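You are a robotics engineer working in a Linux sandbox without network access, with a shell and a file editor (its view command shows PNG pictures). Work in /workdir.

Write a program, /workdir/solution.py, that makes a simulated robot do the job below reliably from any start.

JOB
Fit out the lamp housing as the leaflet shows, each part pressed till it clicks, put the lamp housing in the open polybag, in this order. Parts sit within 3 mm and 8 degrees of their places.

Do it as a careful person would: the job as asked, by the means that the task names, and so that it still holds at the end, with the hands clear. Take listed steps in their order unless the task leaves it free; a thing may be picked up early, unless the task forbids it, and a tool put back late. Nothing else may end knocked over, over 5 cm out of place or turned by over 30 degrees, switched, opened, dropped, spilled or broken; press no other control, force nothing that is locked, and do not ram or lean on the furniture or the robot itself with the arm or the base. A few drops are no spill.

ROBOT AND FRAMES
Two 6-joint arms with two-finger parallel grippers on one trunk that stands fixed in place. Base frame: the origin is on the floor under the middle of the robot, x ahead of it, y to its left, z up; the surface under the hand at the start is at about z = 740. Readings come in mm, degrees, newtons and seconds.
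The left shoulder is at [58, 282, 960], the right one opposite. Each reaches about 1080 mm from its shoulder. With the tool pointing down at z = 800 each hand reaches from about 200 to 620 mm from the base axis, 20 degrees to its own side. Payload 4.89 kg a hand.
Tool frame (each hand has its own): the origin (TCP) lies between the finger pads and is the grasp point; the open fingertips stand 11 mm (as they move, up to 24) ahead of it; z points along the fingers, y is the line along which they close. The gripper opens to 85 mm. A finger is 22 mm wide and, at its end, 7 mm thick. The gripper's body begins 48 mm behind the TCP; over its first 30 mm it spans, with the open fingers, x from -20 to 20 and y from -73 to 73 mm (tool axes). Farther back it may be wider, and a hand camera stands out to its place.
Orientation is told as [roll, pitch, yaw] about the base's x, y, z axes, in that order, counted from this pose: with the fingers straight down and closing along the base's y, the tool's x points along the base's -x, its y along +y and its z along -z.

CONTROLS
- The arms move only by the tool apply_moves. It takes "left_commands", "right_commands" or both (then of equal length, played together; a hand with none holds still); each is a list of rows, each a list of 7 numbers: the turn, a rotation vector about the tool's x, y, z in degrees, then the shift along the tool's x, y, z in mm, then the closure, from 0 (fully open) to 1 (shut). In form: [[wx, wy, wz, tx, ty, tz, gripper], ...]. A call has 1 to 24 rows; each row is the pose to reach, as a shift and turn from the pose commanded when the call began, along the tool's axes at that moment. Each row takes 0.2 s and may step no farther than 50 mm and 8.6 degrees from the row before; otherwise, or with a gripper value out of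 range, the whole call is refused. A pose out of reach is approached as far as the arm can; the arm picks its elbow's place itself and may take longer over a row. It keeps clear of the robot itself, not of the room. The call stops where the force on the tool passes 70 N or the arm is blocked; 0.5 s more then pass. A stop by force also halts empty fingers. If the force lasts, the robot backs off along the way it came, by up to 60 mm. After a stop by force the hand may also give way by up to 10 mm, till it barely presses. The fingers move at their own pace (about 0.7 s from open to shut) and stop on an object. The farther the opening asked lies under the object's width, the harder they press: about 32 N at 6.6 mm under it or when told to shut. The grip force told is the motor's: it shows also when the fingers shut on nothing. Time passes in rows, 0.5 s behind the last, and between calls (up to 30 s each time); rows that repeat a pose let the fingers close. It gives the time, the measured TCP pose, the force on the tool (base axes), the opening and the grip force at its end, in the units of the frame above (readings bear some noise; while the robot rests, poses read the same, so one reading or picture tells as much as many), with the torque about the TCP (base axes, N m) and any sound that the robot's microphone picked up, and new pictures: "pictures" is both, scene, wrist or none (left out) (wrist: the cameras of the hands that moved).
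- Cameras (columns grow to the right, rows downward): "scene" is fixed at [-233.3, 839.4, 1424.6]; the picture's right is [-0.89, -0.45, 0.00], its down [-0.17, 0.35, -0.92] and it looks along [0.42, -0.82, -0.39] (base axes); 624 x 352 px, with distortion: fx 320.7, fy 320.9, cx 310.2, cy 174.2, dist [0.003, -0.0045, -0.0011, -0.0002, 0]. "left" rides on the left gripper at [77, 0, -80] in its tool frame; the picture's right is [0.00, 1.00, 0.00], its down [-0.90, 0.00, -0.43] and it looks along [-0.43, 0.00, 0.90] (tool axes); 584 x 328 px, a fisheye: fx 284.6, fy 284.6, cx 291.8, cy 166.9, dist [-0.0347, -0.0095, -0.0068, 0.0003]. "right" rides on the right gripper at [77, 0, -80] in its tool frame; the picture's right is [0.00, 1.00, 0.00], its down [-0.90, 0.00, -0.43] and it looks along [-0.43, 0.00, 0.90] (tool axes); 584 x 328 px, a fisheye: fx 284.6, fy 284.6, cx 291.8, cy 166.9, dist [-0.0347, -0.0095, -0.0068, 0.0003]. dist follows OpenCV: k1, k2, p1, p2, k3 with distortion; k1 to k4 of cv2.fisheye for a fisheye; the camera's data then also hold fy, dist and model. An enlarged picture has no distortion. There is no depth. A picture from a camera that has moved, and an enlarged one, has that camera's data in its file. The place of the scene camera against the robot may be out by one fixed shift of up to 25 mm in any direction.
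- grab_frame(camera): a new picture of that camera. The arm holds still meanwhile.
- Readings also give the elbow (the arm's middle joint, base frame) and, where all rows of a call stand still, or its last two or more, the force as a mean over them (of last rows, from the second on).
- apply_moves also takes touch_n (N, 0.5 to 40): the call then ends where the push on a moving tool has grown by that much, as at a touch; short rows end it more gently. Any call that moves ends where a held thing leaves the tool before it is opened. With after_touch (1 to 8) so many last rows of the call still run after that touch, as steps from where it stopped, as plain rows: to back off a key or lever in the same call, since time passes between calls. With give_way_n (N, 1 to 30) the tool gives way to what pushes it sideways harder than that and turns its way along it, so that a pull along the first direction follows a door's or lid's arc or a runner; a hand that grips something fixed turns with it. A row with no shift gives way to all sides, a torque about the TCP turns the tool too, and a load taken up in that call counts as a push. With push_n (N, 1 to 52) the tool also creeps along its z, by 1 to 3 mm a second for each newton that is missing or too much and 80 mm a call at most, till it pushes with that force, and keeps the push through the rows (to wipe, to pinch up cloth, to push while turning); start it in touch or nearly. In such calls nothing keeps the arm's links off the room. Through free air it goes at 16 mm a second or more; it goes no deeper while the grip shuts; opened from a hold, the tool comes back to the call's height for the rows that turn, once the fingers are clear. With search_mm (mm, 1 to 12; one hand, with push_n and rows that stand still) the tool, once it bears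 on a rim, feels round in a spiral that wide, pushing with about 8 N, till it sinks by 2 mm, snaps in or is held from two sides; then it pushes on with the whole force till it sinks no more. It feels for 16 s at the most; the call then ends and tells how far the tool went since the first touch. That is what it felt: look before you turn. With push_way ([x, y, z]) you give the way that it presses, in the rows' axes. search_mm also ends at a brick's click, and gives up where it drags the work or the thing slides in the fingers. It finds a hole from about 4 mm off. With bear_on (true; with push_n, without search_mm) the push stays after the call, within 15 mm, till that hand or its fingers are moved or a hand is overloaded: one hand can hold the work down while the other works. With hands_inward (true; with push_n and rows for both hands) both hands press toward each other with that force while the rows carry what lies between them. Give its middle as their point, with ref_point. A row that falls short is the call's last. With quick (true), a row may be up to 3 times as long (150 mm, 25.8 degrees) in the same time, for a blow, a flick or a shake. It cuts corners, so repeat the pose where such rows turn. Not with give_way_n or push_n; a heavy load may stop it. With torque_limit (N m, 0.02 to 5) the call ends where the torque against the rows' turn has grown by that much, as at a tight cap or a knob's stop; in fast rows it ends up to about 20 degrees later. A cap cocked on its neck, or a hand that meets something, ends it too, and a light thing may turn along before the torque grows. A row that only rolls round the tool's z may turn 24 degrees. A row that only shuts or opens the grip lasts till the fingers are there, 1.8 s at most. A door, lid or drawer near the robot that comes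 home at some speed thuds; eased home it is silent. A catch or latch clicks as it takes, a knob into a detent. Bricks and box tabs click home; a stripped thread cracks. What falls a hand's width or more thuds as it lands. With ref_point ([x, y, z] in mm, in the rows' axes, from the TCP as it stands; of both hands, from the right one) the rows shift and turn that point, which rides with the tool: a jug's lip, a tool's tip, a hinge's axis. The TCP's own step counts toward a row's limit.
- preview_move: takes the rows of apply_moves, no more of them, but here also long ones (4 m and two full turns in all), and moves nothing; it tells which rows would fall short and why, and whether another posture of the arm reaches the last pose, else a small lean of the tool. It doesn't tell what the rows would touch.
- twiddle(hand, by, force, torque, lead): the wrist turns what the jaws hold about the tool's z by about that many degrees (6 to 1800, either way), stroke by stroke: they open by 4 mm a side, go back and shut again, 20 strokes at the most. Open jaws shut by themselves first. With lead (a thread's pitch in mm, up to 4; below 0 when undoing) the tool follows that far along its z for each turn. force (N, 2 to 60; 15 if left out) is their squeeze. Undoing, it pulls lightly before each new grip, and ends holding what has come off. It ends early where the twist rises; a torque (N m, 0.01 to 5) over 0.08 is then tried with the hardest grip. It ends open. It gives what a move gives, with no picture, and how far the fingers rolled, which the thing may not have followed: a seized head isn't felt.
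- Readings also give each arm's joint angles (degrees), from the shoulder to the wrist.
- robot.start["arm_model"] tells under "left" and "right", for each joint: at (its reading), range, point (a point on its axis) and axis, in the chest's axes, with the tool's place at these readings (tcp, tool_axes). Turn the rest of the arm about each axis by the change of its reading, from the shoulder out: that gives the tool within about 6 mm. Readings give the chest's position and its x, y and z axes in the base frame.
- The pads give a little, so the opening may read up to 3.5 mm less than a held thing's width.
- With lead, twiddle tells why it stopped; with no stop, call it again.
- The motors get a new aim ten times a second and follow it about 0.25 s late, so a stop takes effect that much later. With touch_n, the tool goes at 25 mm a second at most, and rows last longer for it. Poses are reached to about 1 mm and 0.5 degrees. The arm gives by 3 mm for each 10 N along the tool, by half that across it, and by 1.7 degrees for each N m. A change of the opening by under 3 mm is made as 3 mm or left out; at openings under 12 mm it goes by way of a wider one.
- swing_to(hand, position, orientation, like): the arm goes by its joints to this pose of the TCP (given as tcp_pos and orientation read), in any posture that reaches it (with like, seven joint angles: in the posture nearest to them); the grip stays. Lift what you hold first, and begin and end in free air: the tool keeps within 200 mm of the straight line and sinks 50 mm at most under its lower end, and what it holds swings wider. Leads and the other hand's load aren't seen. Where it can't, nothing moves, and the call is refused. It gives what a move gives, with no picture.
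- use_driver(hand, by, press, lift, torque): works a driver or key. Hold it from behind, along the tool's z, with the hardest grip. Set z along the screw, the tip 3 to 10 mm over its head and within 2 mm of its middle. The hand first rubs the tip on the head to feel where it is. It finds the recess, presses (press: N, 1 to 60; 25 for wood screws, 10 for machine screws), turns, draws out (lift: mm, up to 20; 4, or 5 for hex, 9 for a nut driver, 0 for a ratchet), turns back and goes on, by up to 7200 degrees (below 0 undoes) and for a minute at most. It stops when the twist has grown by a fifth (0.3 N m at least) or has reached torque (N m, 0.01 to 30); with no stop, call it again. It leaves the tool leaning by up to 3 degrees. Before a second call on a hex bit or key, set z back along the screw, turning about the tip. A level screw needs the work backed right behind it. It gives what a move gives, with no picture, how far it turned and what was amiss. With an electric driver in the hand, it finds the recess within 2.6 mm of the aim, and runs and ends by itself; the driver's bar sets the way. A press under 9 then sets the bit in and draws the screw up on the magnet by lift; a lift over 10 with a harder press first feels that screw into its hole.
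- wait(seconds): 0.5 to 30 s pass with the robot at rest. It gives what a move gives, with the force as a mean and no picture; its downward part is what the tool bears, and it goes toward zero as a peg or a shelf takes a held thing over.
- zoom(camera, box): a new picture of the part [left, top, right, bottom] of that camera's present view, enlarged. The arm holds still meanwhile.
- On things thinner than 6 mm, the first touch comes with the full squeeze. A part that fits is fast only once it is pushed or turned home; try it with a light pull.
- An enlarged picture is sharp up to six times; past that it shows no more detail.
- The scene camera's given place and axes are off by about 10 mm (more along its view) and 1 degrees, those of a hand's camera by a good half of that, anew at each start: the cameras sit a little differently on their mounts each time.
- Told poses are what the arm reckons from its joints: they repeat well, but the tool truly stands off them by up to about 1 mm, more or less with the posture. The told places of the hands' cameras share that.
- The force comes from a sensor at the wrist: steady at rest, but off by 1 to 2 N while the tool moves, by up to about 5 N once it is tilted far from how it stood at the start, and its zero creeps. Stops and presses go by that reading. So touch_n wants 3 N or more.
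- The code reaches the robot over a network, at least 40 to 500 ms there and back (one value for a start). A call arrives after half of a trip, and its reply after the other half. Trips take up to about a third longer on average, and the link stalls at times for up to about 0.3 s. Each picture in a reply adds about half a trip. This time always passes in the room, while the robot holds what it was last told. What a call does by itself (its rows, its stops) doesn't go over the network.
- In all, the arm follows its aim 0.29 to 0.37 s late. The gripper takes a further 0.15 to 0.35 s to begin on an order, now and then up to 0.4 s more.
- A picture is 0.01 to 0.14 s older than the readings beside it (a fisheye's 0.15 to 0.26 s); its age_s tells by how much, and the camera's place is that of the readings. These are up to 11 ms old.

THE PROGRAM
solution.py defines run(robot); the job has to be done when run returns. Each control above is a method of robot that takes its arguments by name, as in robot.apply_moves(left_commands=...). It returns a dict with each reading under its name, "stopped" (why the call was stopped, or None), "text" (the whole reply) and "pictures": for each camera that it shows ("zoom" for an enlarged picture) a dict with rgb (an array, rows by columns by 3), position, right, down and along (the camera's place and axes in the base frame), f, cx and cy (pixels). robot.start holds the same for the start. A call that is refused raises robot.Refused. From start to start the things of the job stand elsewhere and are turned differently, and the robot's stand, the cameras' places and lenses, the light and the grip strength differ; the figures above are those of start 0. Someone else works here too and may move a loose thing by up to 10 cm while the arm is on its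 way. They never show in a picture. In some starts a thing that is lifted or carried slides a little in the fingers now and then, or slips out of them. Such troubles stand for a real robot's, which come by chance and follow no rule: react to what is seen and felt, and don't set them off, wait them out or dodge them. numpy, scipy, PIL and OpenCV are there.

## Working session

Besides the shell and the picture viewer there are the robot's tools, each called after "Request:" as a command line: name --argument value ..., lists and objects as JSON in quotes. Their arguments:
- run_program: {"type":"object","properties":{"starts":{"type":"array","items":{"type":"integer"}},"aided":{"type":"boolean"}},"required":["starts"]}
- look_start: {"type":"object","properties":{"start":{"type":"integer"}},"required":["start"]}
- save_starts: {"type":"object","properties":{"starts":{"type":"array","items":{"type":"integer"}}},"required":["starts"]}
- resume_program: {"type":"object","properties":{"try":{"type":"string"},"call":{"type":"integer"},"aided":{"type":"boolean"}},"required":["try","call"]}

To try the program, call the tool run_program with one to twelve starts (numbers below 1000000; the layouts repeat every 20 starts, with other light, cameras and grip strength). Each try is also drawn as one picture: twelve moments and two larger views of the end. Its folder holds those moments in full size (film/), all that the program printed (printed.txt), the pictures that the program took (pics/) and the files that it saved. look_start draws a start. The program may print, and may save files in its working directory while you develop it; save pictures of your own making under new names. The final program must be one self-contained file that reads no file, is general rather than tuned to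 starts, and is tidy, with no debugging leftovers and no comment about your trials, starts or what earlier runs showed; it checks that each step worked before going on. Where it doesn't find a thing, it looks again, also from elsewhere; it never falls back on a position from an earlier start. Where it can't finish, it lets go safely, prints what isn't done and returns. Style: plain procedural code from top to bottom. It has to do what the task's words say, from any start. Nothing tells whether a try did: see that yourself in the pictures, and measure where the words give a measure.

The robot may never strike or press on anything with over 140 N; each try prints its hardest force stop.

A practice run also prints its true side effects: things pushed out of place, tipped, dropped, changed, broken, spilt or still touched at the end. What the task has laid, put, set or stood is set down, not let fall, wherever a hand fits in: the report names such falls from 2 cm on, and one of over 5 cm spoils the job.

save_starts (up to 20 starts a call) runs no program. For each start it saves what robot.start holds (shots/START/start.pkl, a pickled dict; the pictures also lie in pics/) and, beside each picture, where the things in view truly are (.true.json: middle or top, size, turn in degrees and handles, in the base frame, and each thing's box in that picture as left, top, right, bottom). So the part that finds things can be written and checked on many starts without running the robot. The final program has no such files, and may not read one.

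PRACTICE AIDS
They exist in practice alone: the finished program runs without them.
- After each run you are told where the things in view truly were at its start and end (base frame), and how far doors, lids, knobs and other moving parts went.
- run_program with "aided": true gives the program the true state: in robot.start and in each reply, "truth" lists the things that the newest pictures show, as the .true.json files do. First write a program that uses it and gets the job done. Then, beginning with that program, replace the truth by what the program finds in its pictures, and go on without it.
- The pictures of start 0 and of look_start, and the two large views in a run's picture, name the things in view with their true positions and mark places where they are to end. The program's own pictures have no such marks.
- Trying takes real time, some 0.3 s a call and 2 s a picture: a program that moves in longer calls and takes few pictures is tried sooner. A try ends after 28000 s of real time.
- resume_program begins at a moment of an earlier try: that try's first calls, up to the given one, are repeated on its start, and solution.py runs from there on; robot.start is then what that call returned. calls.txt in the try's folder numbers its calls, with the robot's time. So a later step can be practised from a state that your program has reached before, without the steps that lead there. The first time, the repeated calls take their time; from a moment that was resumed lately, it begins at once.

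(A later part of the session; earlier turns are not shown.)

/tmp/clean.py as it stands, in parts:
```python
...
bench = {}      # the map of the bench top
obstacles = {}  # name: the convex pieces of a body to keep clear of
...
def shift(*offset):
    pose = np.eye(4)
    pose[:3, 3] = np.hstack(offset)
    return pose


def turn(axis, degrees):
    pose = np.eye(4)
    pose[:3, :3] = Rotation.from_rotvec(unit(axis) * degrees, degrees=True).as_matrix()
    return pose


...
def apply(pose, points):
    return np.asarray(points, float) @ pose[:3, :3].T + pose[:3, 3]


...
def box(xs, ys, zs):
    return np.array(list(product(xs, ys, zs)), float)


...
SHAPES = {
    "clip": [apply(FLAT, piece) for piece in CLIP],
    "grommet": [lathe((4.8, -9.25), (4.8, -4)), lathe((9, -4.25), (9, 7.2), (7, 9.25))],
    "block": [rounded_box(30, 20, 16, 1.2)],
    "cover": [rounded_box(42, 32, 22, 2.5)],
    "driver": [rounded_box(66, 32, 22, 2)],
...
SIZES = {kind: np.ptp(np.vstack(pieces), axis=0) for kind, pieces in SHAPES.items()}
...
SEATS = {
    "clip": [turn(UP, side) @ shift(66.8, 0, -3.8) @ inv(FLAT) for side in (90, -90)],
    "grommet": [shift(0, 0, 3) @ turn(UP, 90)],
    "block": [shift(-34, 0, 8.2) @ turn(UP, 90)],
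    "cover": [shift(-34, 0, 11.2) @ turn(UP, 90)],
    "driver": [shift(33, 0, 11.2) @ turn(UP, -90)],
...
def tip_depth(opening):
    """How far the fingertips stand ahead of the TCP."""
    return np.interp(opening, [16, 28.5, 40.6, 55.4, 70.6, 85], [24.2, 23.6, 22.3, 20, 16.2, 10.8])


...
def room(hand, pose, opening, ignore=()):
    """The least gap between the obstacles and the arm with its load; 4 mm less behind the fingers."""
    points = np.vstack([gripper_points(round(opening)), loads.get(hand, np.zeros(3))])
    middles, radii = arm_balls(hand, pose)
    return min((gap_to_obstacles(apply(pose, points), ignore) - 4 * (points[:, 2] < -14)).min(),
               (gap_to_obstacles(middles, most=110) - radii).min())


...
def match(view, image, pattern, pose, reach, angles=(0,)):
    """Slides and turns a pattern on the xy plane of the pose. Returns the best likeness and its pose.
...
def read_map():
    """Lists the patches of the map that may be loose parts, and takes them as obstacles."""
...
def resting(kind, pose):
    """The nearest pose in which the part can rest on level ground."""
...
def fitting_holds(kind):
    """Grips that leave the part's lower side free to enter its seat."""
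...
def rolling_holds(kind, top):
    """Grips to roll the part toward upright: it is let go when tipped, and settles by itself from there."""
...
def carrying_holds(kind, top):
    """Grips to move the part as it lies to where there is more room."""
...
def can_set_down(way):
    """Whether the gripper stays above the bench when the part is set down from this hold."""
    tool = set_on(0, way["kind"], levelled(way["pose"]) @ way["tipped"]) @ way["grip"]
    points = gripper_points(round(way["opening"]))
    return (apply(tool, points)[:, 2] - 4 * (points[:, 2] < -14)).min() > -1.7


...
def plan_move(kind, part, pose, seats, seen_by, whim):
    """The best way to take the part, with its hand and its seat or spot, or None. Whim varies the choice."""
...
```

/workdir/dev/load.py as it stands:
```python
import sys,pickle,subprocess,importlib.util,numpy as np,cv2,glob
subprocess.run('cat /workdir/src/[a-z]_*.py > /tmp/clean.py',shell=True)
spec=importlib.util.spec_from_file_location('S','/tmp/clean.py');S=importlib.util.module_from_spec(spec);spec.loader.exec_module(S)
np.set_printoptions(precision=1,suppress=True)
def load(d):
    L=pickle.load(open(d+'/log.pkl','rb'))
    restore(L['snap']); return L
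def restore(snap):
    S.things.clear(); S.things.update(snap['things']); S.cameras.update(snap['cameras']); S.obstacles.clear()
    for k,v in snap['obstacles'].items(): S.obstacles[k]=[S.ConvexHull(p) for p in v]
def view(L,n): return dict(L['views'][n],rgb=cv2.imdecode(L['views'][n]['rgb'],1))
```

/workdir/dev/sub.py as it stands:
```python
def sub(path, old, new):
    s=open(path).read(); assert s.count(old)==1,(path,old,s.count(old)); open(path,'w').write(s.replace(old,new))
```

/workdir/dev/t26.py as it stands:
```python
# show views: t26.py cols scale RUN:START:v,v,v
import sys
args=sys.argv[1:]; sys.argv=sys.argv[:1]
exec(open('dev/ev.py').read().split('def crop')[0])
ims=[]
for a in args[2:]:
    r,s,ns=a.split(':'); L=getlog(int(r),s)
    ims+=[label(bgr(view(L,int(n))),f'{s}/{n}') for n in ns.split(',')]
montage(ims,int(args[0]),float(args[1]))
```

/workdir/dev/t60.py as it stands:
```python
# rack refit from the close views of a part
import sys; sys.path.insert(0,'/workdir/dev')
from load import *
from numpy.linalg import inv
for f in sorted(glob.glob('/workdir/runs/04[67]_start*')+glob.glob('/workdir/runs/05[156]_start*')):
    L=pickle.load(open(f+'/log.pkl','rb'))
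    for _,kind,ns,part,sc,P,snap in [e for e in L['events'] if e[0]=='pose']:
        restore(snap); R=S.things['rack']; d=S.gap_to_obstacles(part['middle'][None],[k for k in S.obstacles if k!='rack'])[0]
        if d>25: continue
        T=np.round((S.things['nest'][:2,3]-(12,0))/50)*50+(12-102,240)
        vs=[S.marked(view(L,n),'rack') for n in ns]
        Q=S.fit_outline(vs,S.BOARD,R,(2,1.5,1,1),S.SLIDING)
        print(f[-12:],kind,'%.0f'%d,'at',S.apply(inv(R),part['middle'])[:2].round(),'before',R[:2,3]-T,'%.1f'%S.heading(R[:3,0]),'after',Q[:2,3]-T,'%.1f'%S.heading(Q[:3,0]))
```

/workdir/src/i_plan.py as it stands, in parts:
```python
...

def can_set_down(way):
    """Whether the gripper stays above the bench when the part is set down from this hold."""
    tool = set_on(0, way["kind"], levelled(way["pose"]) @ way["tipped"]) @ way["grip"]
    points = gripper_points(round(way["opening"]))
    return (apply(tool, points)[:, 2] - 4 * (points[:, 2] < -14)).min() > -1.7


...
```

```bash
cd /workdir; python3 dev/t60.py 2>&1 | cut -c1-200
```

```text
046_start149 clip 5 at [ 5. 97.] before [-1.3  0.5] 0.1 after [-1.5  0.3] -0.4
046_start150 clip 4 at [-36.  67.] before [0.6 1.9] -0.2 after [-0.7  0.8] -0.1
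046_start151 clip 15 at [-47.  48.] before [-0.1  1.1] 0.1 after [-0.6 -0.2] 0.2
046_start154 clip 8 at [-17.  97.] before [-2.8 -0.3] 0.2 after [-2.6 -0.2] -0.9
046_start155 clip 7 at [-29.   3.] before [1.2 1.3] -0.2 after [-0.4  0. ] -0.1
046_start157 clip 7 at [-20. -27.] before [-0.7  1.2] -0.0 after [-0.4  0.2] -0.1
047_start158 clip 5 at [-13.  98.] before [-0.3 -0.1] -0.0 after [-1.4 -0.7] -0.1
047_start160 clip 12 at [26. 95.] before [-0.5 -0.5] 0.1 after [-0.2 -0.7] -0.4
047_start162 clip 16 at [-48. -63.] before [-0.2  1. ] 0.7 after [0.4 0.6] -0.0
047_start163 clip 7 at [-10.  67.] before [-0.6 -0.3] -0.2 after [-0.8 -0. ] -0.2
047_start163 grommet 25 at [-34. 122.] before [-0.6 -0.3] -0.2 after [-1.4 -0.5] -0.6
047_start164 clip 7 at [10. 18.] before [0.1 0.7] 0.1 after [-0.2 -0.9] 0.2
047_start166 block 7 at [-29. -50.] before [0.7 0.2] -0.2 after [-0.4 -0.1] 0.3
047_start166 block 7 at [18. 63.] before [0.7 0.2] -0.2 after [ 0.2 -0.5] 0.4
047_start169 clip 5 at [ 3. 97.] before [-0.6  0.9] -0.3 after [-0.2 -0.4] 0.1
051_start170 clip 3 at [-35.  70.] before [-0.2 -0.4] 0.1 after [-1.5  0.5] -0.6
051_start171 clip 16 at [-48.  48.] before [1.2 1.2] -0.1 after [-0.9 -0.1] -0.4
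051_start171 clip 15 at [-47.  48.] before [1.2 1.2] -0.1 after [-1.   0.1] -0.4
051_start171 clip 15 at [-47.  48.] before [1.2 1.2] -0.1 after [-1.1  0.3] -0.4
051_start171 clip 15 at [-47.  48.] before [1.2 1.2] -0.1 after [-1.   0.1] -0.5
051_start171 clip 15 at [-47.  48.] before [1.2 1.2] -0.1 after [-1.  -0.1] -0.5
051_start171 clip 15 at [-47.  49.] before [1.2 1.2] -0.1 after [-1.1  0. ] -0.5
051_start171 clip 15 at [-47.  48.] before [1.2 1.2] -0.1 after [-1.2  0.2] -0.5
051_start171 clip 15 at [-47.  48.] before [1.2 1.2] -0.1 after [-1.   0.1] -0.5
051_start172 clip 7 at [-11.  21.] before [1.  1.6] 0.6 after [-0.1  0.5] -0.3
051_start174 clip 9 at [-18.  97.] before [-2.7  0. ] -0.1 after [-2.2 -1.1] -0.5
051_start175 clip 7 at [-29.   4.] before [-0.2  1.3] -0.0 after [-1.  -0.1] -0.1
051_start177 clip 7 at [-20. -25.] before [-0.8  0.3] 0.0 after [-0.7  0.5] -0.2
051_start177 clip 5 at [  9. -97.] before [-0.8  0.3] 0.0 after [-0.1  0.5] -0.1
051_start178 clip 5 at [-14.  98.] before [0.6 0.4] -0.2 after [-0.4 -0.8] -0.4
051_start178 clip 5 at [-5. 97.] before [0.6 0.4] -0.2 after [-0.4 -0.7] -0.2
051_start180 clip 11 at [25. 95.] before [-0.1 -0.1] -0.0 after [ 0.5 -0.9] -0.3
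055_start182 clip 16 at [-48. -64.] before [-0.4 -0.3] -0.2 after [-0.4 -0.6] 0.5
055_start183 clip 7 at [-8. 64.] before [0.3 1.3] -0.2 after [0.3 0.4] 0.1
055_start183 clip 16 at [48. 72.] before [0.3 1.3] -0.2 after [0.2 0.7] -0.1
055_start184 clip 7 at [11. 18.] before [-0.7  0.5] -0.1 after [-0.3 -0.3] 0.1
055_start189 clip 5 at [ 3. 97.] before [0.6 0.7] 0.0 after [ 0.3 -0.5] 0.2
055_start190 clip 4 at [-36.  69.] before [1.3 0.9] 0.2 after [-0.1  0.7] -0.0
055_start191 clip 15 at [-47.  50.] before [0.9 0.3] 0.1 after [-0.8 -0.1] -0.4
055_start191 clip 9 at [-41.  51.] before [0.9 0.3] 0.1 after [-0.8  0.3] -0.8
056_start194 clip 7 at [-16. 102.] before [ 2.  -1.4] -0.1 after [ 0.5 -1. ] -0.2
056_start194 block 24 at [ 55. -99.] before [ 2.  -1.4] -0.1 after [0.6 0. ] -0.6
056_start195 clip 7 at [-29.   4.] before [0.7 0.1] -0.1 after [-0.5 -0.9] 0.1
056_start197 clip 7 at [-20. -24.] before [-0.7  0.3] 0.1 after [-0.4  1. ] -0.6
056_start197 clip 7 at [-25. -32.] before [-0.7  0.3] 0.1 after [-0.1  0.9] -0.6
056_start197 clip 7 at [-24. -32.] before [-0.7  0.3] 0.1 after [-0.  1.] -0.5
056_start197 clip 7 at [-25. -36.] before [-0.7  0.3] 0.1 after [-0.   0.8] -0.5
056_start198 clip 5 at [-11. 100.] before [-2.6  0.2] 0.4 after [-2.4 -0.6] -0.3
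056_start200 clip 13 at [27. 94.] before [-0.6  0.2] -0.1 after [ 0.2 -0.6] -0.4
056_start202 clip 15 at [-47. -64.] before [-1.4  1.2] -0.1 after [-1.2  0.3] 0.5
056_start203 clip 7 at [-11.  71.] before [ 0.3 -0.1] 0.0 after [-0.3 -0.3] -0.7
056_start203 grommet 25 at [-34. 121.] before [ 0.3 -0.1] 0.0 after [-1.2 -0.8] -0.6
056_start204 clip 7 at [10. 19.] before [-0.2  0.3] 0.3 after [-0.7 -0.5] -0.2
```

```bash
cd /workdir; cat dev/tr.sh; sed -n 1,45p runs/056_start197/trace.txt | cut -c1-230; python3 dev/t26.py 4 0.6 56:197:30,31,32,33
```

```text
#!/bin/sh
# tr.sh RUN START [from] [to] : compact trace
grep -v "so far" runs/0$1_start$2/trace.txt | awk -v a=${3:-0} -v b=${4:-99999} '$1+0>=a && $1+0<=b' | sed -e 's/array(//g; s/\])/]/g; s/  */ /g; s/\[ /[/g; s/ \]/]/g; s/; the commanded pose is now the measured one//' | awk '/lower/{sub(/F \[.*\] touch/,"");sub(/ *[0-9.]* lower/,"");printf "%s", $0; l=1; next} {if(l)print ""; l=0; print}' | cut -c1-${W:-220}
  28.6 bag 0.86 [ 612.3 -382.5] 0 view 1
  80.2 bag 0.84 [ 610.9 -387.6] -1 view 1
  80.2 survey True {'housing': ([611.0, -100.0], 0), 'nest': ([611.0, -100.0], 0), 'leaflet': ([874.0, -142.0], -2), 'bag': ([611.0, -388.0], -1), 'rack': ([509.0, 140.0], 0)} [('cover', [796.0, 292.0]), ('clip', [761.0, 175.0]), 
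 105.5 pose clip left 0.91 (array([759.2, 173.6, 746.9]), array([  0., 100.,  -0.]), 1) views [19, 20, 21] call 50
 105.5 plan left cost 4.0 close x tilt 0 open +10 roll 50 to [746. -20.] next left
 123.5 take o 40.3 grip N 36.7 missed [-0.5  0.   0.1] call 58
 132.5    lower [ 0.4 -0.7  0.3] F [0.8, -1.9, 0.2] touch
 151.7 pose clip left 0.90 (array([748.6, -20.1, 744.1]), array([ -0.,   0., 100.]), 6) views [24, 25, 26] call 71
 151.7 plan left cost 0.0 close y tilt 23 open +10 SEAT 0
 174.1 take o 13.7 grip N 36.5 missed [0.1 0.  0. ] call 80
 179.6 housing True [0.4 1.8] -0.9 views [28]
 195.7    lower [ 0.1 -0.1 -0.2] 8N
 199.1    ! left [613.5  -4.9 809.7] F [-1.0, 1.1, 14.9] o 13.7 ['heard: snap']
 200.2 press [ 0.5 -0.2 -2. ] F [-0.7, -0.1, 7.8]
 218.8 pose clip left 0.91 (array([489.1, 113.5, 749.4]), array([-17.,  -9., -98.]), 126) views [30, 31, 32] call 107
 218.8 plan left cost 14.8 close y tilt 16 open +10 roll 0 to [596. 105.] next left
 238.5 TAKE FAILED o 23.9 grip N 0.1 missed [-0.  0.  0.] call 116
 238.5 housing True [-1.6 -0.4] 0.5 views [34]
 245.8 deck clear view 35
 263.7 pose clip left 0.90 (array([485.3, 106.9, 749.3]), array([-18., -12., -98.]), 157) views [37, 38, 39] call 129
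 263.7 plan left cost 15.8 close y tilt 16 open +10 roll 0 to [596. 105.] next left
 282.6 TAKE FAILED o 23.9 grip N 0.0 missed [-0.  0.  0.] call 138
 282.6 housing True [-0.3  0.2] 0.1 views [41]
 289.8 deck clear view 42
 307.8 pose clip left 0.92 (array([485.8, 107.6, 749.2]), array([-17.,  -5., -98.]), 163) views [44, 45, 46] call 151
 307.8 plan left cost 15.7 close y tilt 35 open +10 roll 0 to [596. 105.] next left
 323.1    ! left [483.7 108.9 777. ] F [0.7, -1.1, 0.6] o 0.0 ['stopped in row 2 (left hand): the held thing left the tool; the commanded pose is now the measured one']
 326.5 TAKE FAILED o 23.9 grip N 0.1 missed [0. 0. 0.] call 160
 326.5 housing True [ 0.3 -0.2] -0.1 views [48]
 333.9 deck clear view 49
 352.1 pose clip left 0.92 (array([485. , 103. , 749.4]), array([-16.,  -1., -99.]), -164) views [51, 52, 53] call 173
 352.1 plan left cost 13.7 close x tilt 9 open +10 roll 0 to [596. 105.] next left
 370.7 take o 40.3 grip N 36.3 missed [0.5 0.  0.5] call 181
 379.1    lower [0.  0.1 0.6] F [-0.2, -0.3, 1.7] touch
 398.5 pose clip left 0.86 (array([596.2, 104.4, 743.3]), array([-19.,   0., -98.]), -164) views [56, 57, 58] call 194
 398.5 plan left cost 5.4 close y tilt 50 open +10 roll 108 to [746. -45.] next right
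 416.4 take o 13.7 grip N 36.7 missed [-0.4  0.  -0. ] call 202
 429.5    lower [ 0.4 -0.  -1.4] F [1.6, -1.2, 2.0] touch
 451.6 pose clip right 0.93 (array([749. , -35.2, 744.1]), array([ -0.,  -0., 100.]), -104) views [61, 62, 63] call 217
 451.6 plan right cost 0.7 close y tilt 23 open +10 SEAT 1
 472.5 take o 13.7 grip N 36.2 missed [ 0.1  0.  -0.1] call 226
 477.2 housing True [ 1.5 -0.6] -0.1 views [65]
 492.1    lower [-0.1 -0.3  0.3] 3N
 497.8    ! right [ 611.5 -193.3  809.9] F [-1.6, 1.4, 17.3] o 13.7 ['heard: snap']
 499.0 press [ 0.2 -0.2 -1.8] F [1.7, 1.4, 6.0]
```

```bash
cd /workdir; python3 dev/t26.py 4 0.55 56:197:30,31,32,33,37,38,39,40
```

```text
(no output)
```

View /workdir/v/m.png

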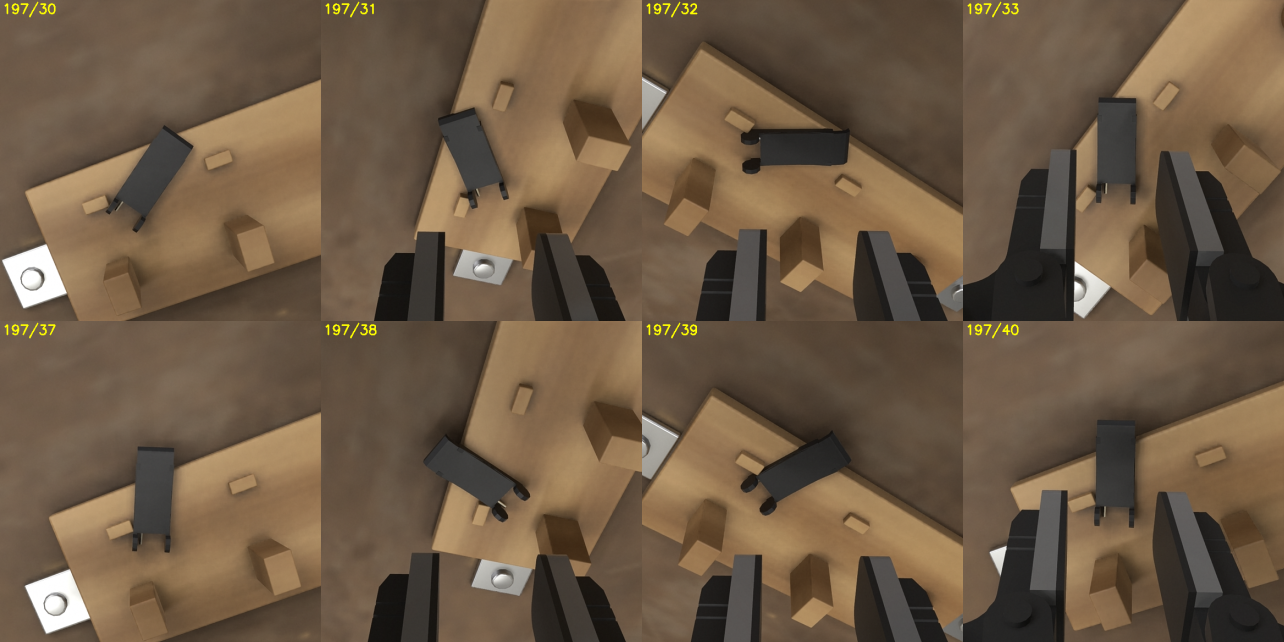

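```bash
cd /workdir; cat > dev/t61.py <<'E'
# overlap of pads and part for a logged pose's plan: t61.py RUN START view:whim...
import sys; sys.path.insert(0,'/workdir/dev')
from load import *
from numpy.linalg import inv
L=load(f'/workdir/runs/0{sys.argv[1]}_start{sys.argv[2]}'); ims=[]
for a in sys.argv[3:]:
    n,whim=map(int,a.split(':'))
    what,kind,ns,part,sc,P,snap=[e for e in L['events'] if e[0]=='pose' and n in e[2]][0]; restore(snap)
    S.bench.update({k:(np.float32(v) if k in('tones','quality') else v) for k,v in L['bench'].items()}); keep=dict(S.obstacles); S.bench.pop('parts',None); S.read_map()
    S.obstacles.clear(); S.obstacles.update(keep)
    w=S.plan_move(kind,part,P,dict(enumerate(S.SEATS[kind])),'left',whim)
    G=inv(w['grip']); im=np.full((360,400,3),255,np.uint8); px=lambda p:np.int32(np.c_[200+5*p[:,0],120+5*p[:,2]])
    tip=S.tip_depth(w['width'])
    cv2.fillConvexPoly(im,cv2.convexHull(px(S.box((-11,11),(0,),(tip,tip-37)))),(200,200,200))
    for piece in S.SHAPES[kind]: cv2.fillConvexPoly(im,cv2.convexHull(px(S.apply(G,piece))),(0,0,0))
    d=(inv(w['pose']@w['grip']))[:3,2]; cv2.arrowedLine(im,(40,60),(int(40+40*d[0]),int(60+40*d[2])),(0,0,255),2)
    T=w['pose']@w['grip']; print(a,'cost %.1f'%w['cost'],'room %.1f %.1f'%tuple(S.room(w['hand'],S.shift(0,0,h)@T,w['opening'],[part['name']]) for h in (0,4)))
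    ims.append(im)
cv2.imwrite('/workdir/v/m.png',np.hstack(ims))
E
python3 dev/t61.py 56 197 30:0 37:1 44:2 51:3
```

```text
30:0 cost 14.8 room 0.5 4.5
37:1 cost 15.8 room 1.0 5.0
44:2 cost 15.7 room 0.8 4.8
51:3 cost 13.7 room 2.7 5.0
```

View /workdir/v/m.png

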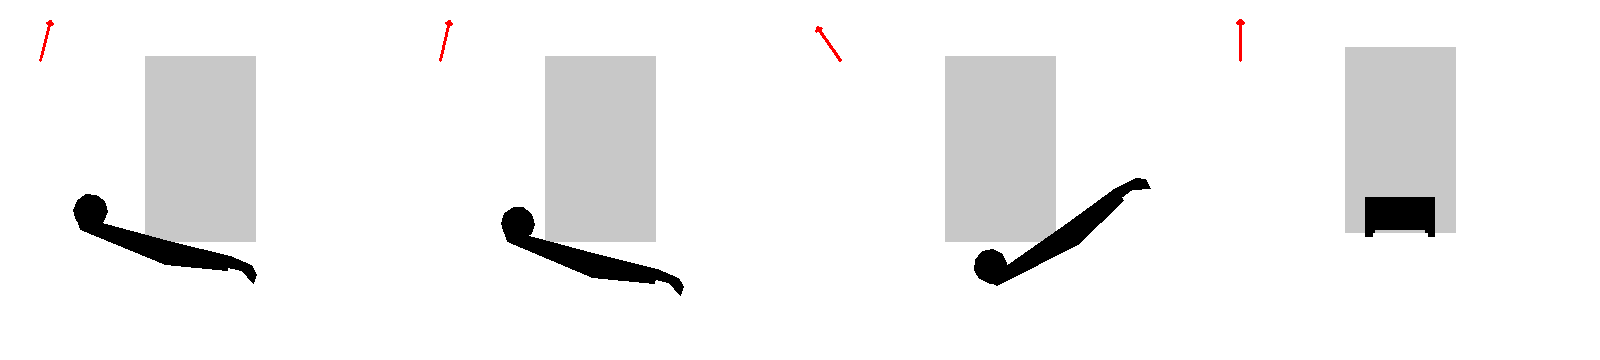

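```bash
cd /workdir; cat > dev/t62.py <<'E'
import sys; sys.path.insert(0,'/workdir/dev')
from load import *
from numpy.linalg import inv
def area(kind,g):
    w=S.SIZES[kind]@abs(g[:3,1]); tip=S.tip_depth(w)
    pad=np.float32([(-11,tip),(11,tip),(11,tip-37),(-11,tip-37)])
    m=np.zeros((400,220),np.uint8)
    for p in S.SHAPES[kind]:
        q=S.apply(inv(g),p); cv2.fillConvexPoly(m,cv2.convexHull(np.int32(np.c_[(q[:,0]+11)*10,(tip-q[:,2])*10])),1)
    d=cv2.distanceTransform(np.pad(m,1),cv2.DIST_L2,3)
    ys,xs=np.nonzero(m)
    return m.sum()/100, (np.minimum(np.minimum(xs,220-xs),ys).max()/10 if len(xs) else 0)
for kind in S.SHAPES:
    for top in [S.UP,-S.UP,S.Y]+([S.X] if kind!='clip' else []):
        for name,hs in (('fit',S.fitting_holds(kind) if top@S.UP==1 else []),('roll',S.rolling_holds(kind,top) if top@S.UP<1 else []),('carry',S.carrying_holds(kind,top))):
            if not hs: continue
            a=np.array([area(kind,h['grip']) for h in hs])
            print(kind,top,name,len(hs),'area',np.percentile(a[:,0],(0,10,25,50,100)),'depth',np.percentile(a[:,1],(0,10,25,50,100)))
print()
for top in (S.UP,-S.UP):
  for h in sorted(S.carrying_holds('clip',top),key=lambda h:h['cost']):
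    if abs(h['grip'][1,1])>.9 and h['cost']<16: print(top[2],'%.1f'%h['cost'],'lean %.0f'%np.degrees(np.arctan2(h['grip'][0,2],-top[2]*h['grip'][2,2])),np.round(area('clip',h['grip']),1),end=' | ')
  print()
E
python3 dev/t62.py
```

```text
clip [0. 0. 1.] fit 1 area [37.8 37.8 37.8 37.8 37.8] depth [4.5 4.5 4.5 4.5 4.5]
clip [0. 0. 1.] carry 100 area [ 0.   3.2 12.9 27.2 97.9] depth [0.  1.1 2.6 4.  6.6]
clip [-0. -0. -1.] roll 12 area [ 3.8  4.3  8.9 18.7 41.5] depth [1.3 1.4 2.  2.8 4.2]
clip [-0. -0. -1.] carry 100 area [ 0.1 12.  17.7 27.1 93.6] depth [0.1 2.3 3.1 4.2 7. ]
clip [0. 1. 0.] roll 6 area [60.5 64.6 69.9 77.2 88.5] depth [ 8.4  8.4  8.8  9.8 11. ]
clip [0. 1. 0.] carry 100 area [ 25.6  44.   71.1 107.6 283.8] depth [ 5.7  7.6  7.7  9.1 11. ]
grommet [0. 0. 1.] fit 3 area [162.1 162.2 162.3 162.4 178.4] depth [ 9.2  9.2  9.2  9.3 10. ]
grommet [0. 0. 1.] carry 60 area [109.5 141.4 151.1 184.4 256.3] depth [ 9.4  9.4 10.9 11.  11. ]
grommet [-0. -0. -1.] roll 2 area [119.3 119.3 119.3 119.3 119.3] depth [8.8 8.8 8.8 8.8 8.8]
grommet [-0. -0. -1.] carry 60 area [ 90.1 105.  123.7 155.5 231.3] depth [ 7.5  8.7  9.2 10.  11. ]
grommet [0. 1. 0.] roll 1 area [136.6 136.6 136.6 136.6 136.6] depth [10.6 10.6 10.6 10.6 10.6]
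grommet [0. 1. 0.] carry 80 area [ 29.2  80.9 110.4 149.3 252.2] depth [ 4.3  7.   8.3  9.9 11. ]
grommet [1. 0. 0.] roll 1 area [136.6 136.6 136.6 136.6 136.6] depth [10.6 10.6 10.6 10.6 10.6]
grommet [1. 0. 0.] carry 80 area [ 29.   80.8 110.5 149.7 252.3] depth [ 4.4  7.   8.3  9.9 11. ]
block [0. 0. 1.] fit 3 area [159.2 159.2 159.2 159.2 182. ] depth [8.4 8.4 8.4 8.4 9. ]
block [0. 0. 1.] carry 100 area [ 57.8  94.4 139.3 182.9 332.2] depth [ 6.3  8.9  9.4 10.6 11. ]
block [-0. -0. -1.] roll 2 area [87.5 87.5 87.5 87.5 87.5] depth [8.7 8.7 8.7 8.7 8.7]
block [-0. -0. -1.] carry 100 area [ 57.8  94.4 139.3 182.9 332.2] depth [ 6.3  8.9  9.4 10.6 11. ]
block [0. 1. 0.] roll 1 area [87.9 87.9 87.9 87.9 87.9] depth [8.7 8.7 8.7 8.7 8.7]
block [0. 1. 0.] carry 80 area [101.1 142.3 168.7 206.5 376.8] depth [ 9.3  9.4 11.  11.  11. ]
block [1. 0. 0.] roll 1 area [87.9 87.9 87.9 87.9 87.9] depth [8.7 8.7 8.7 8.7 8.7]
block [1. 0. 0.] carry 80 area [ 57.9 111.8 134.7 192.8 463.8] depth [ 6.3  8.9  9.4 11.  11. ]
cover [0. 0. 1.] fit 3 area [287.1 287.1 287.1 287.1 310.2] depth [11. 11. 11. 11. 11.]
cover [0. 0. 1.] carry 140 area [ 55.8 120.5 187.7 248.1 487.3] depth [ 5.8  9.3  9.4 11.  11. ]
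cover [-0. -0. -1.] roll 2 area [268.2 268.2 268.2 268.2 268.2] depth [11. 11. 11. 11. 11.]
cover [-0. -0. -1.] carry 140 area [ 55.8 120.5 187.7 248.1 487.3] depth [ 5.8  9.3  9.4 11.  11. ]
cover [0. 1. 0.] roll 1 area [267.9 267.9 267.9 267.9 267.9] depth [11. 11. 11. 11. 11.]
cover [0. 1. 0.] carry 120 area [ 67.4 132.2 173.  250.8 792. ] depth [ 6.7  9.3  9.9 11.  11. ]
cover [1. 0. 0.] roll 1 area [267.9 267.9 267.9 267.9 267.9] depth [11. 11. 11. 11. 11.]
cover [1. 0. 0.] carry 120 area [ 55.9 110.2 152.2 214.6 799.3] depth [ 5.8  8.3  9.4 11.  11. ]
driver [0. 0. 1.] fit 3 area [287.1 287.1 287.1 287.1 310.2] depth [11. 11. 11. 11. 11.]
driver [0. 0. 1.] carry 160 area [ 56.8 136.9 192.5 254.1 509.1] depth [ 6.   9.4  9.4 11.  11. ]
driver [-0. -0. -1.] roll 2 area [268.1 268.1 268.1 268.1 268.1] depth [11. 11. 11. 11. 11.]
driver [-0. -0. -1.] carry 160 area [ 56.8 136.9 192.5 254.1 509.1] depth [ 6.   9.4  9.4 11.  11. ]
driver [0. 1. 0.] roll 1 area [268.1 268.1 268.1 268.1 268.1] depth [11. 11. 11. 11. 11.]
driver [0. 1. 0.] carry 140 area [ 69.1 154.1 192.5 265.1 805.5] depth [ 6.9  9.4 10.  11.  11. ]
driver [1. 0. 0.] roll 1 area [268.1 268.1 268.1 268.1 268.1] depth [11. 11. 11. 11. 11.]
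driver [1. 0. 0.] carry 120 area [ 56.9 111.  152.8 215.2 808. ] depth [ 6.   8.4  9.4 11.  11. ]

1.0 12.5 lean -0 [87.5  6.2] | 1.0 13.3 lean -0 [97.9  6.4] | 1.0 13.3 lean -0 [75.6  5.9] | 1.0 13.5 lean 25 [38.2  4.5] | 1.0 13.5 lean -25 [45.3  4.4] | 1.0 13.8 lean -0 [63.3  3.8] | 1.0 14.0 lean -0 [80.8  6.6] | 1.0 14.0 lean -0 [53.   4.6] | 1.0 14.3 lean 25 [40.4  4.7] | 1.0 14.3 lean 25 [28.2  3.9] | 1.0 14.3 lean -25 [45.9  4.6] | 1.0 14.3 lean -25 [30.3  2.7] | 1.0 14.5 lean -0 [77.6  4. ] | 1.0 14.5 lean -0 [43.   3.5] | 1.0 14.8 lean -0 [56.3  6.6] | 1.0 14.8 lean -0 [26.1  3. ] | 1.0 14.8 lean 25 [16.1  2.6] | 1.0 14.8 lean -25 [14.8  2.4] | 1.0 15.0 lean 25 [48.1  4.9] | 1.0 15.0 lean 25 [13.   2.5] | 1.0 15.0 lean -25 [39.   4.8] | 1.0 15.0 lean -25 [4.7 0.7] | 1.0 15.3 lean -0 [63.9  4.1] | 1.0 15.3 lean -0 [21.   2.8] | 1.0 15.5 lean 25 [19.3  2.9] | 1.0 15.5 lean 25 [9.9 2.2] | 1.0 15.5 lean -25 [19.5  2.7] | 1.0 15.5 lean -25 [3.3 0.6] | 1.0 15.8 lean 45 [33.2  4.3] | 1.0 15.8 lean -45 [32.2  4.2] | 1.0 15.8 lean 25 [28.5  3.8] | 1.0 15.8 lean 25 [1.1 0.7] | 1.0 15.8 lean -25 [33.7  4.8] | 1.0 15.8 lean -25 [0.5 0.7] | 
-1.0 12.5 lean -0 [82.6  5.3] | -1.0 13.3 lean -0 [79.5  6.3] | -1.0 13.3 lean -0 [89.7  4.4] | -1.0 13.5 lean -25 [26.5  3.5] | -1.0 13.5 lean 25 [27.6  2.9] | -1.0 13.8 lean -0 [42.1  3.3] | -1.0 14.0 lean -0 [60.7  6.9] | -1.0 14.0 lean -0 [74.4  6.6] | -1.0 14.3 lean -25 [32.9  4.3] | -1.0 14.3 lean -25 [18.   2.8] | -1.0 14.3 lean 25 [45.9  3.8] | -1.0 14.3 lean 25 [15.   2.1] | -1.0 14.5 lean -0 [53.2  4.2] | -1.0 14.5 lean -0 [37.4  3.1] | -1.0 14.8 lean -0 [34.6  7. ] | -1.0 14.8 lean -0 [52.2  6.6] | -1.0 14.8 lean -25 [6.9 1.8] | -1.0 14.8 lean 25 [3.7 1. ] | -1.0 15.0 lean -25 [30.9  5.1] | -1.0 15.0 lean -25 [24.6  3. ] | -1.0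 15.0 lean 25 [35.5  4.7] | -1.0 15.0 lean 25 [25.6  4.1] | -1.0 15.3 lean -0 [49.4  4.5] | -1.0 15.3 lean -0 [31.5  4.1] | -1.0 15.5 lean -25 [14.4  2.6] | -1.0 15.5 lean -25 [2.4 1. ] | -1.0 15.5 lean 25 [11.3  1.8] | -1.0 15.5 lean 25 [0.1 0.1] | -1.0 15.8 lean -45 [21.4  3.2] | -1.0 15.8 lean 45 [19.   2.9] | -1.0 15.8 lean -25 [19.4  4.6] | -1.0 15.8 lean -25 [30.3  4.9] | -1.0 15.8 lean 25 [16.8  5.2] | -1.0 15.8 lean 25 [21.2  3.8] | 
```

```bash
cd /workdir; cat >> dev/t62.py <<'E'
print('----')
for h in S.rolling_holds('clip',-S.UP):
    w=dict(h,kind='clip',pose=S.resting('clip',S.turn(S.X,180)),opening=24)
    print('%.1f'%h['cost'],'closing',h['grip'][1,1],'lean %.0f'%np.degrees(np.arctan2(h['grip'][0,2],h['grip'][2,2])),np.round(area('clip',h['grip']),1),S.can_set_down(w))
E
python3 dev/t62.py | sed -n '/----/,$p'; cat dev/t56.py; python3 dev/t56.py 2>&1 | head -50
```

```text
----
4.0 closing 1.0 lean -61 [41.5  4.2] True
4.3 closing 1.0 lean -45 [31.4  4.1] True
4.7 closing 1.0 lean -53 [34.8  4.1] True
5.0 closing 1.0 lean -61 [28.3  3.3] True
5.3 closing 1.0 lean -45 [21.9  3.3] True
5.7 closing 1.0 lean -53 [23.7  3.2] True
4.0 closing -1.0 lean 61 [15.4  2.4] True
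4.3 closing -1.0 lean 45 [10.1  2.1] True
4.7 closing -1.0 lean 53 [11.1  2.3] True
5.0 closing -1.0 lean 61 [5.4 1.6] True
5.3 closing -1.0 lean 45 [3.8 1.3] True
5.7 closing -1.0 lean 53 [4.2 1.4] True
# success of takes by grip family
import glob,re,collections,numpy as np
st=collections.defaultdict(lambda:[0,0,[]])
for f in sorted(glob.glob('runs/0[3-9][0-9]_start*/trace.txt')):
    key=None; moved=False; slip=False
    for l in open(f):
        m=re.match(r"\s*[\d.]+ pose (\w+) \w+ [\d.]+ \(array\(\[([^\]]*)\]\), array\(\[([^\]]*)\]",l)
        if m:
            kind=m.group(1); up=np.array(m.group(3).split(','),float); i=np.argmax(abs(up)); top='+-'[int(up[i]<0)]+'xyz'[i]+('~' if abs(up[i])<97 else '')
            if kind!='clip' and i<2: top=top[1:]
            if kind=='clip' and i==1: top=top[1:]
        m=re.search(r"plan \w+ cost ([\d.]+) close (\w) tilt (\d+) open \+(\d+) (\w+ \d+)",l)
        if m: key=(kind,top,'close '+m.group(2),'seat' if 'SEAT' in m.group(5) else 'carry' if m.group(5)=='roll 0' else 'roll'); moved=slip=False
        if 'SPREAD' in l: key=('spread',)
        if 'NOT THERE' in l: moved=True
        if 'left the tool' in l: slip=True
        if key and (' take o' in l or 'TAKE FAILED' in l):
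            if not moved:
                bad='FAILED' in l or slip; st[key][int(bad)]+=1
                if bad: st[key][2].append(f[5:-10].replace('_start',':'))
            key=None
for k in sorted(st): print(k,st[k][0],st[k][1],sorted(set(st[k][2]))[:8])
('block', '+z', 'close x', 'carry') 1 0 []
('block', '+z', 'close x', 'seat') 162 0 []
('block', '+z', 'close y', 'carry') 8 0 []
('block', '-z', 'close x', 'carry') 1 0 []
('block', '-z', 'close x', 'roll') 2 0 []
('block', 'y', 'close x', 'roll') 3 0 []
('block', 'y', 'close z', 'carry') 1 0 []
('clip', '+z', 'close x', 'carry') 0 1 ['054:172']
('clip', '+z', 'close y', 'carry') 9 0 []
('clip', '+z', 'close y', 'seat') 398 1 ['043:126']
('clip', '+z~', 'close y', 'carry') 6 0 []
('clip', '-z', 'close x', 'carry') 1 0 []
('clip', '-z', 'close y', 'carry') 42 4 ['051:178', '056:197']
('clip', '-z', 'close y', 'roll') 79 47 ['034:61', '036:12', '046:148', '051:171', '055:191']
('clip', 'y', 'close x', 'carry') 2 0 []
('clip', 'y', 'close x', 'roll') 309 5 ['034:69', '038:13', '041:102', '041:105', '042:115']
('clip', 'y', 'close z', 'carry') 8 7 ['034:67', '038:13', '041:105', '041:107']
('cover', '+z', 'close x', 'seat') 162 0 []
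('cover', '-z', 'close x', 'carry') 2 0 []
('cover', '-z', 'close x', 'roll') 4 0 []
('cover', 'x', 'close y', 'roll') 1 0 []
('cover', 'x', 'close z', 'carry') 1 0 []
('cover', 'y', 'close x', 'carry') 1 0 []
('cover', 'y', 'close x', 'roll') 6 0 []
('cover', 'y', 'close z', 'carry') 1 0 []
('driver', '+z', 'close x', 'seat') 146 0 []
('driver', '+z', 'close y', 'carry') 9 0 []
('grommet', '+z', 'close x', 'seat') 170 1 ['048:2']
('grommet', '-z', 'close x', 'roll') 3 0 []
('grommet', 'x', 'close y', 'carry') 2 0 []
('grommet', 'x', 'close y', 'roll') 17 0 []
('grommet', 'x', 'close z', 'carry') 6 0 []
('grommet', 'x~', 'close y', 'roll') 3 0 []
('spread',) 263 257 ['036:16', '036:5', '037:1', '037:3', '037:6', '037:8', '038:13', '039:1']
```

```bash
cd /workdir; for r in 046_start148 051_start171 055_start191 051_start178; do echo == $r; grep -E "pose clip|plan |take o|TAKE F|NO PLAN|SPREAD|left the tool| lower" runs/$r/trace.txt | sed -e 's/array(//g; s/  */ /g' | awk '/-9[89]\.\]|-100\.\]/{on=1} /pose/&&!/-9[89]\.\]|-100\.\]/{on=0} on' | cut -c1-130 | head -24; done
```

```text
== 046_start148
 288.3 pose clip left 0.90 ([649.7, 142.8, 743.3]), [-19., -0., -98.]), 50) views [35, 36, 37] call 128
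 288.3 plan left cost 13.5 close y tilt 14 open +10 roll 0 to [721. 80.] next left
 312.9 take o 13.5 grip N 29.4 missed [-0.3 0. 0.2] call 137
 322.1 lower [ 0.6 -0.3 2.2] F [1.4, -0.9, 0.6] touch
 341.1 pose clip left 0.89 ([721.9, 79.9, 743.3]), [-19., 0., -98.]), 110) views [40, 41, 42] call 150
 341.1 plan left cost 4.3 close y tilt 34 open +10 roll 108 to [646. 130.] next left
 362.5 TAKE FAILED o 23.9 grip N 0.1 missed [0. 0. 0.] call 159
 395.9 pose clip left 0.87 ([717.9, 77.7, 743.3]), [-19., 0., -98.]), 110) views [48, 49, 50] call 174
 395.9 plan left cost 5.1 close y tilt 34 open +10 roll 108 to [646. 130.] next left
 415.6 take o 13.5 grip N 29.7 missed [-0.7 0. 0.6] call 182
 426.8 lower [-0.2 0.8 -1.1] F [-0.5, 2.6, 1.6] touch
== 051_start171
 110.7 pose clip left 0.88 ([562.5, 389.6, 743.3]), [-19., 0., -98.]), -83) views [19, 20, 21] call 50
 110.7 plan left cost 6.3 close y tilt 34 open +5 roll 108 to [671. 480.] next left
 127.6 lower [ 0.2 -0.3 5.8] F [1.3, -0.9, 0.2] touch
 130.7 TAKE FAILED o 18.8 grip N 0.0 missed [0. 0. 0.] call 58
 152.0 pose clip left 0.88 ([562.6, 389.2, 743.3]), [-19., 0., -98.]), -83) views [27, 28, 29] call 71
 152.0 plan left cost 6.9 close y tilt 34 open +5 roll 108 to [671. 480.] next left
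 168.0 lower [-0.2 -0.1 5.6] F [0.8, -1.7, -0.2] touch
 171.1 TAKE FAILED o 18.8 grip N 0.0 missed [0. 0. 0.] call 79
 192.5 pose clip left 0.88 ([562.6, 389.7, 743.3]), [-19., -0., -98.]), -83) views [35, 36, 37] call 92
 192.5 plan left cost 7.7 close y tilt 42 open +5 roll 108 to [671. 480.] next left
 208.2 lower [0.1 0.5 6.4] F [1.6, -1.1, 0.4] touch
 211.2 TAKE FAILED o 18.8 grip N 0.0 missed [-0. 0. 0.] call 100
 233.2 pose clip left 0.88 ([562.4, 389.5, 743.3]), [-19., -0., -98.]), -83) views [43, 44, 45] call 113
 233.2 plan left cost 8.4 close y tilt 34 open +5 roll 108 to [671. 480.] next left
 248.8 lower [0.2 0.1 5.4] F [1.8, 0.0, 0.5] touch
 251.9 TAKE FAILED o 18.8 grip N 0.0 missed [0. 0. 0.] call 121
 273.4 pose clip left 0.89 ([562.6, 389. , 743.3]), [-19., 0., -98.]), -83) views [51, 52, 53] call 134
 273.4 plan left cost 7.1 close y tilt 34 open +5 roll 108 to [671. 480.] next left
 289.6 lower [ 0.4 -0.1 6. ] F [2.0, -1.6, 0.0] touch
 292.7 TAKE FAILED o 18.8 grip N 0.1 missed [0. 0. 0.] call 142
 313.9 pose clip left 0.88 ([562.6, 389.4, 743.3]), [-19., -0., -98.]), -83) views [59, 60, 61] call 155
 313.9 plan left cost 7.5 close y tilt 34 open +5 roll 108 to [671. 480.] next left
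 329.8 lower [-0.4 0. 5.6] F [1.2, -0.5, 0.1] touch
 333.0 TAKE FAILED o 18.8 grip N 0.0 missed [0. 0. 0.] call 163
== 055_start191
 105.7 pose clip left 0.88 ([562.6, 389.4, 743.3]), [-19., 0., -98.]), -83) views [19, 20, 21] call 50
 105.7 plan left cost 7.0 close y tilt 50 open +5 roll 108 to [672. 479.] next left
 126.6 TAKE FAILED o 18.7 grip N 0.1 missed [0. 0. 0.] call 59
 150.4 pose clip left 0.90 ([569.2, 391.6, 743.3]), [-19., 0., -98.]), -90) views [27, 28, 29] call 73
 150.4 NO PLAN
 150.4 SPREAD [569. 392.] view 29 left width 41 cost -0.22 at [559. 390.] to [672. 479.]
 170.3 take o 6.8 grip N 39.4 missed [-0.2 0. 0.7] call 80
 175.9 lower [ 0.1 -0.1 20.4] F [0.2, -0.2, 1.4] touch
 193.0 pose clip left 0.91 ([671.5, 467.1, 743.3]), [-19., 0., -98.]), -93) views [31, 32, 33] call 92
 193.0 plan left cost 4.8 close y tilt 50 open +10 roll 108 to [772. 379.] next left
 211.0 take o 13.7 grip N 40.0 missed [ 0.2 -0. -0.3] call 100
 224.8 lower [0.5 0. 0.3] F [-0.4, -2.0, 1.6] touch
== 051_start178
 328.6 pose clip left 0.87 ([548.9, 286.8, 744.6]), [ 5., 0., -100.]), -85) views [46, 47, 48] call 150
 328.6 plan left cost 4.8 close y tilt 64 open +10 roll 108 to [746. 181.] next right
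 347.8 take o 14.0 grip N 39.5 missed [-0. 0. -0.] call 158
 361.1 lower [ 0.2 -0.1 -0.6] F [0.1, 0.6, 1.0] touch
```

```bash
cd /workdir; cat > dev/t63.py <<'E'
import glob,re,collections,numpy as np
st=collections.defaultdict(lambda:[0,0,0,[]])
for f in sorted(glob.glob('runs/0[4-9][0-9]_start*/trace.txt')):
    key=None
    for l in open(f):
        m=re.match(r"\s*[\d.]+ pose (\w+) \w+ [\d.]+ \(array\(\[([^\]]*)\]\), array\(\[([^\]]*)\]",l)
        if m: kind=m.group(1); up=np.array(m.group(3).split(','),float)
        m=re.search(r"plan \w+ cost ([\d.]+) close (\w) tilt (\d+) open \+(\d+) (\w+ \d+)",l)
        if m: key=(round(up[0]/10),m.group(2),int(m.group(3)),m.group(5)) if kind=='clip' and up[2]<-90 else None; moved=touch=False
        if 'SPREAD' in l: key=None
        if 'NOT THERE' in l: moved=True
        if 'lower' in l and 'touch' in l: touch=True
        if key and (' take o' in l or 'TAKE FAILED' in l):
            if not moved:
                bad='FAILED' in l; st[key][0 if not bad else 2 if touch else 1]+=1
                if bad: st[key][3].append(f[5:-10].replace('_start',':'))
            key=None
for k in sorted(st): print(k,'ok/empty/touch',st[k][:3],sorted(set(st[k][3]))[:8])
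E
python3 dev/t63.py
```

```text
(-2, 'x', 9, 'roll 0') ok/empty/touch [1, 0, 0] []
(-2, 'y', 11, 'roll 0') ok/empty/touch [2, 0, 0] []
(-2, 'y', 14, 'roll 0') ok/empty/touch [12, 0, 0] []
(-2, 'y', 15, 'roll 0') ok/empty/touch [1, 0, 0] []
(-2, 'y', 16, 'roll 0') ok/empty/touch [4, 2, 0] ['056:197']
(-2, 'y', 34, 'roll 108') ok/empty/touch [11, 1, 6] ['046:148', '051:171']
(-2, 'y', 35, 'roll 0') ok/empty/touch [0, 1, 0] ['056:197']
(-2, 'y', 35, 'roll 108') ok/empty/touch [2, 0, 0] []
(-2, 'y', 36, 'roll 0') ok/empty/touch [4, 0, 0] []
(-2, 'y', 42, 'roll 108') ok/empty/touch [6, 0, 1] ['051:171']
(-2, 'y', 50, 'roll 108') ok/empty/touch [28, 1, 0] ['055:191']
(-1, 'y', 22, 'roll 0') ok/empty/touch [0, 1, 0] ['051:178']
(0, 'y', 42, 'roll 108') ok/empty/touch [7, 0, 0] []
(0, 'y', 64, 'roll 108') ok/empty/touch [6, 0, 0] []
```

```bash
cd /workdir; cat dev/sub.py; cp -r src /tmp/src_056; python3 - <<'E'
import sys; sys.path.insert(0,'dev')
from sub import sub
sub('src/i_plan.py','''def can_set_down(way):''','''def bite(kind, hold):
    """The largest area that one piece of the part has between the pads."""
    tip = tip_depth(SIZES[kind] @ abs(hold["grip"][:3, 1]))
    bodies = [box((-11, 11), (0,), (tip - 37, tip))] + [apply(inv(hold["grip"]), piece) for piece in SHAPES[kind]]
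    pad, *pieces = (cv2.convexHull(np.float32(body[:, ::2])) for body in bodies)
    return max(cv2.intersectConvexConvex(pad, piece)[0] for piece in pieces)


def can_set_down(way):''')
E
cat > dev/t64.py <<'E'
exec(open('/workdir/dev/t62.py').read().split('for kind in S.SHAPES')[0])
r=[]
for top in (S.UP,-S.UP):
    for h in S.carrying_holds('clip',top)+(S.rolling_holds('clip',top) if top[2]<0 else []):
        a=area('clip',h['grip']); r.append((a[0],a[1],S.bite('clip',h),h['cost']))
for x in sorted(set(tuple(np.round(x,1)) for x in r)):
    if x[0]<19: print('%.1f/%.1f/%.1f%s'%(*x[:3],'*' if x[3]<6 else ''),end='  ')
E
python3 dev/t64.py
```

```text
def sub(path, old, new):
    s=open(path).read(); assert s.count(old)==1,(path,old,s.count(old)); open(path,'w').write(s.replace(old,new))
0.0/0.0/0.0  0.0/0.0/0.0  0.1/0.1/0.0  0.5/0.7/0.3  1.1/0.7/0.8  1.5/0.7/1.0  1.5/0.8/1.2  1.6/0.5/1.2  1.8/1.2/1.6  1.9/1.1/1.8  2.4/1.0/2.2  2.5/0.7/1.9  3.3/0.6/2.1  3.7/1.0/2.8  3.8/1.3/3.3*  4.2/1.4/3.9*  4.5/1.3/3.8  4.7/0.7/2.9  4.9/1.4/4.6  5.3/2.6/3.4  5.4/1.6/4.9*  5.9/1.5/4.1  6.9/1.5/6.5  6.9/1.8/5.6  8.2/1.9/7.5  8.6/1.5/7.5  8.8/1.9/7.9  9.9/2.2/7.9  10.1/2.1/9.3*  10.2/2.3/5.3  11.1/2.3/9.9*  11.3/1.8/10.3  11.5/2.3/10.4  11.5/2.7/11.2  12.0/2.2/10.7  12.1/2.9/11.2  12.7/2.4/10.2  12.7/4.8/6.7  12.8/2.4/10.2  13.0/2.5/12.0  13.1/4.4/7.0  13.2/2.5/12.2  13.3/3.3/7.5  14.4/2.6/13.7  14.6/2.4/13.9  14.6/2.5/12.5  14.6/3.0/14.2  14.8/2.4/7.6  15.0/2.1/13.6  15.4/2.4/11.6*  15.6/3.1/9.8  16.1/2.6/15.7  16.3/2.1/9.6  16.4/3.3/13.4  16.6/4.9/9.8  16.8/5.2/9.8  17.9/4.7/14.1  18.0/2.8/16.1  18.1/4.7/14.1  18.6/2.7/12.7  
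```

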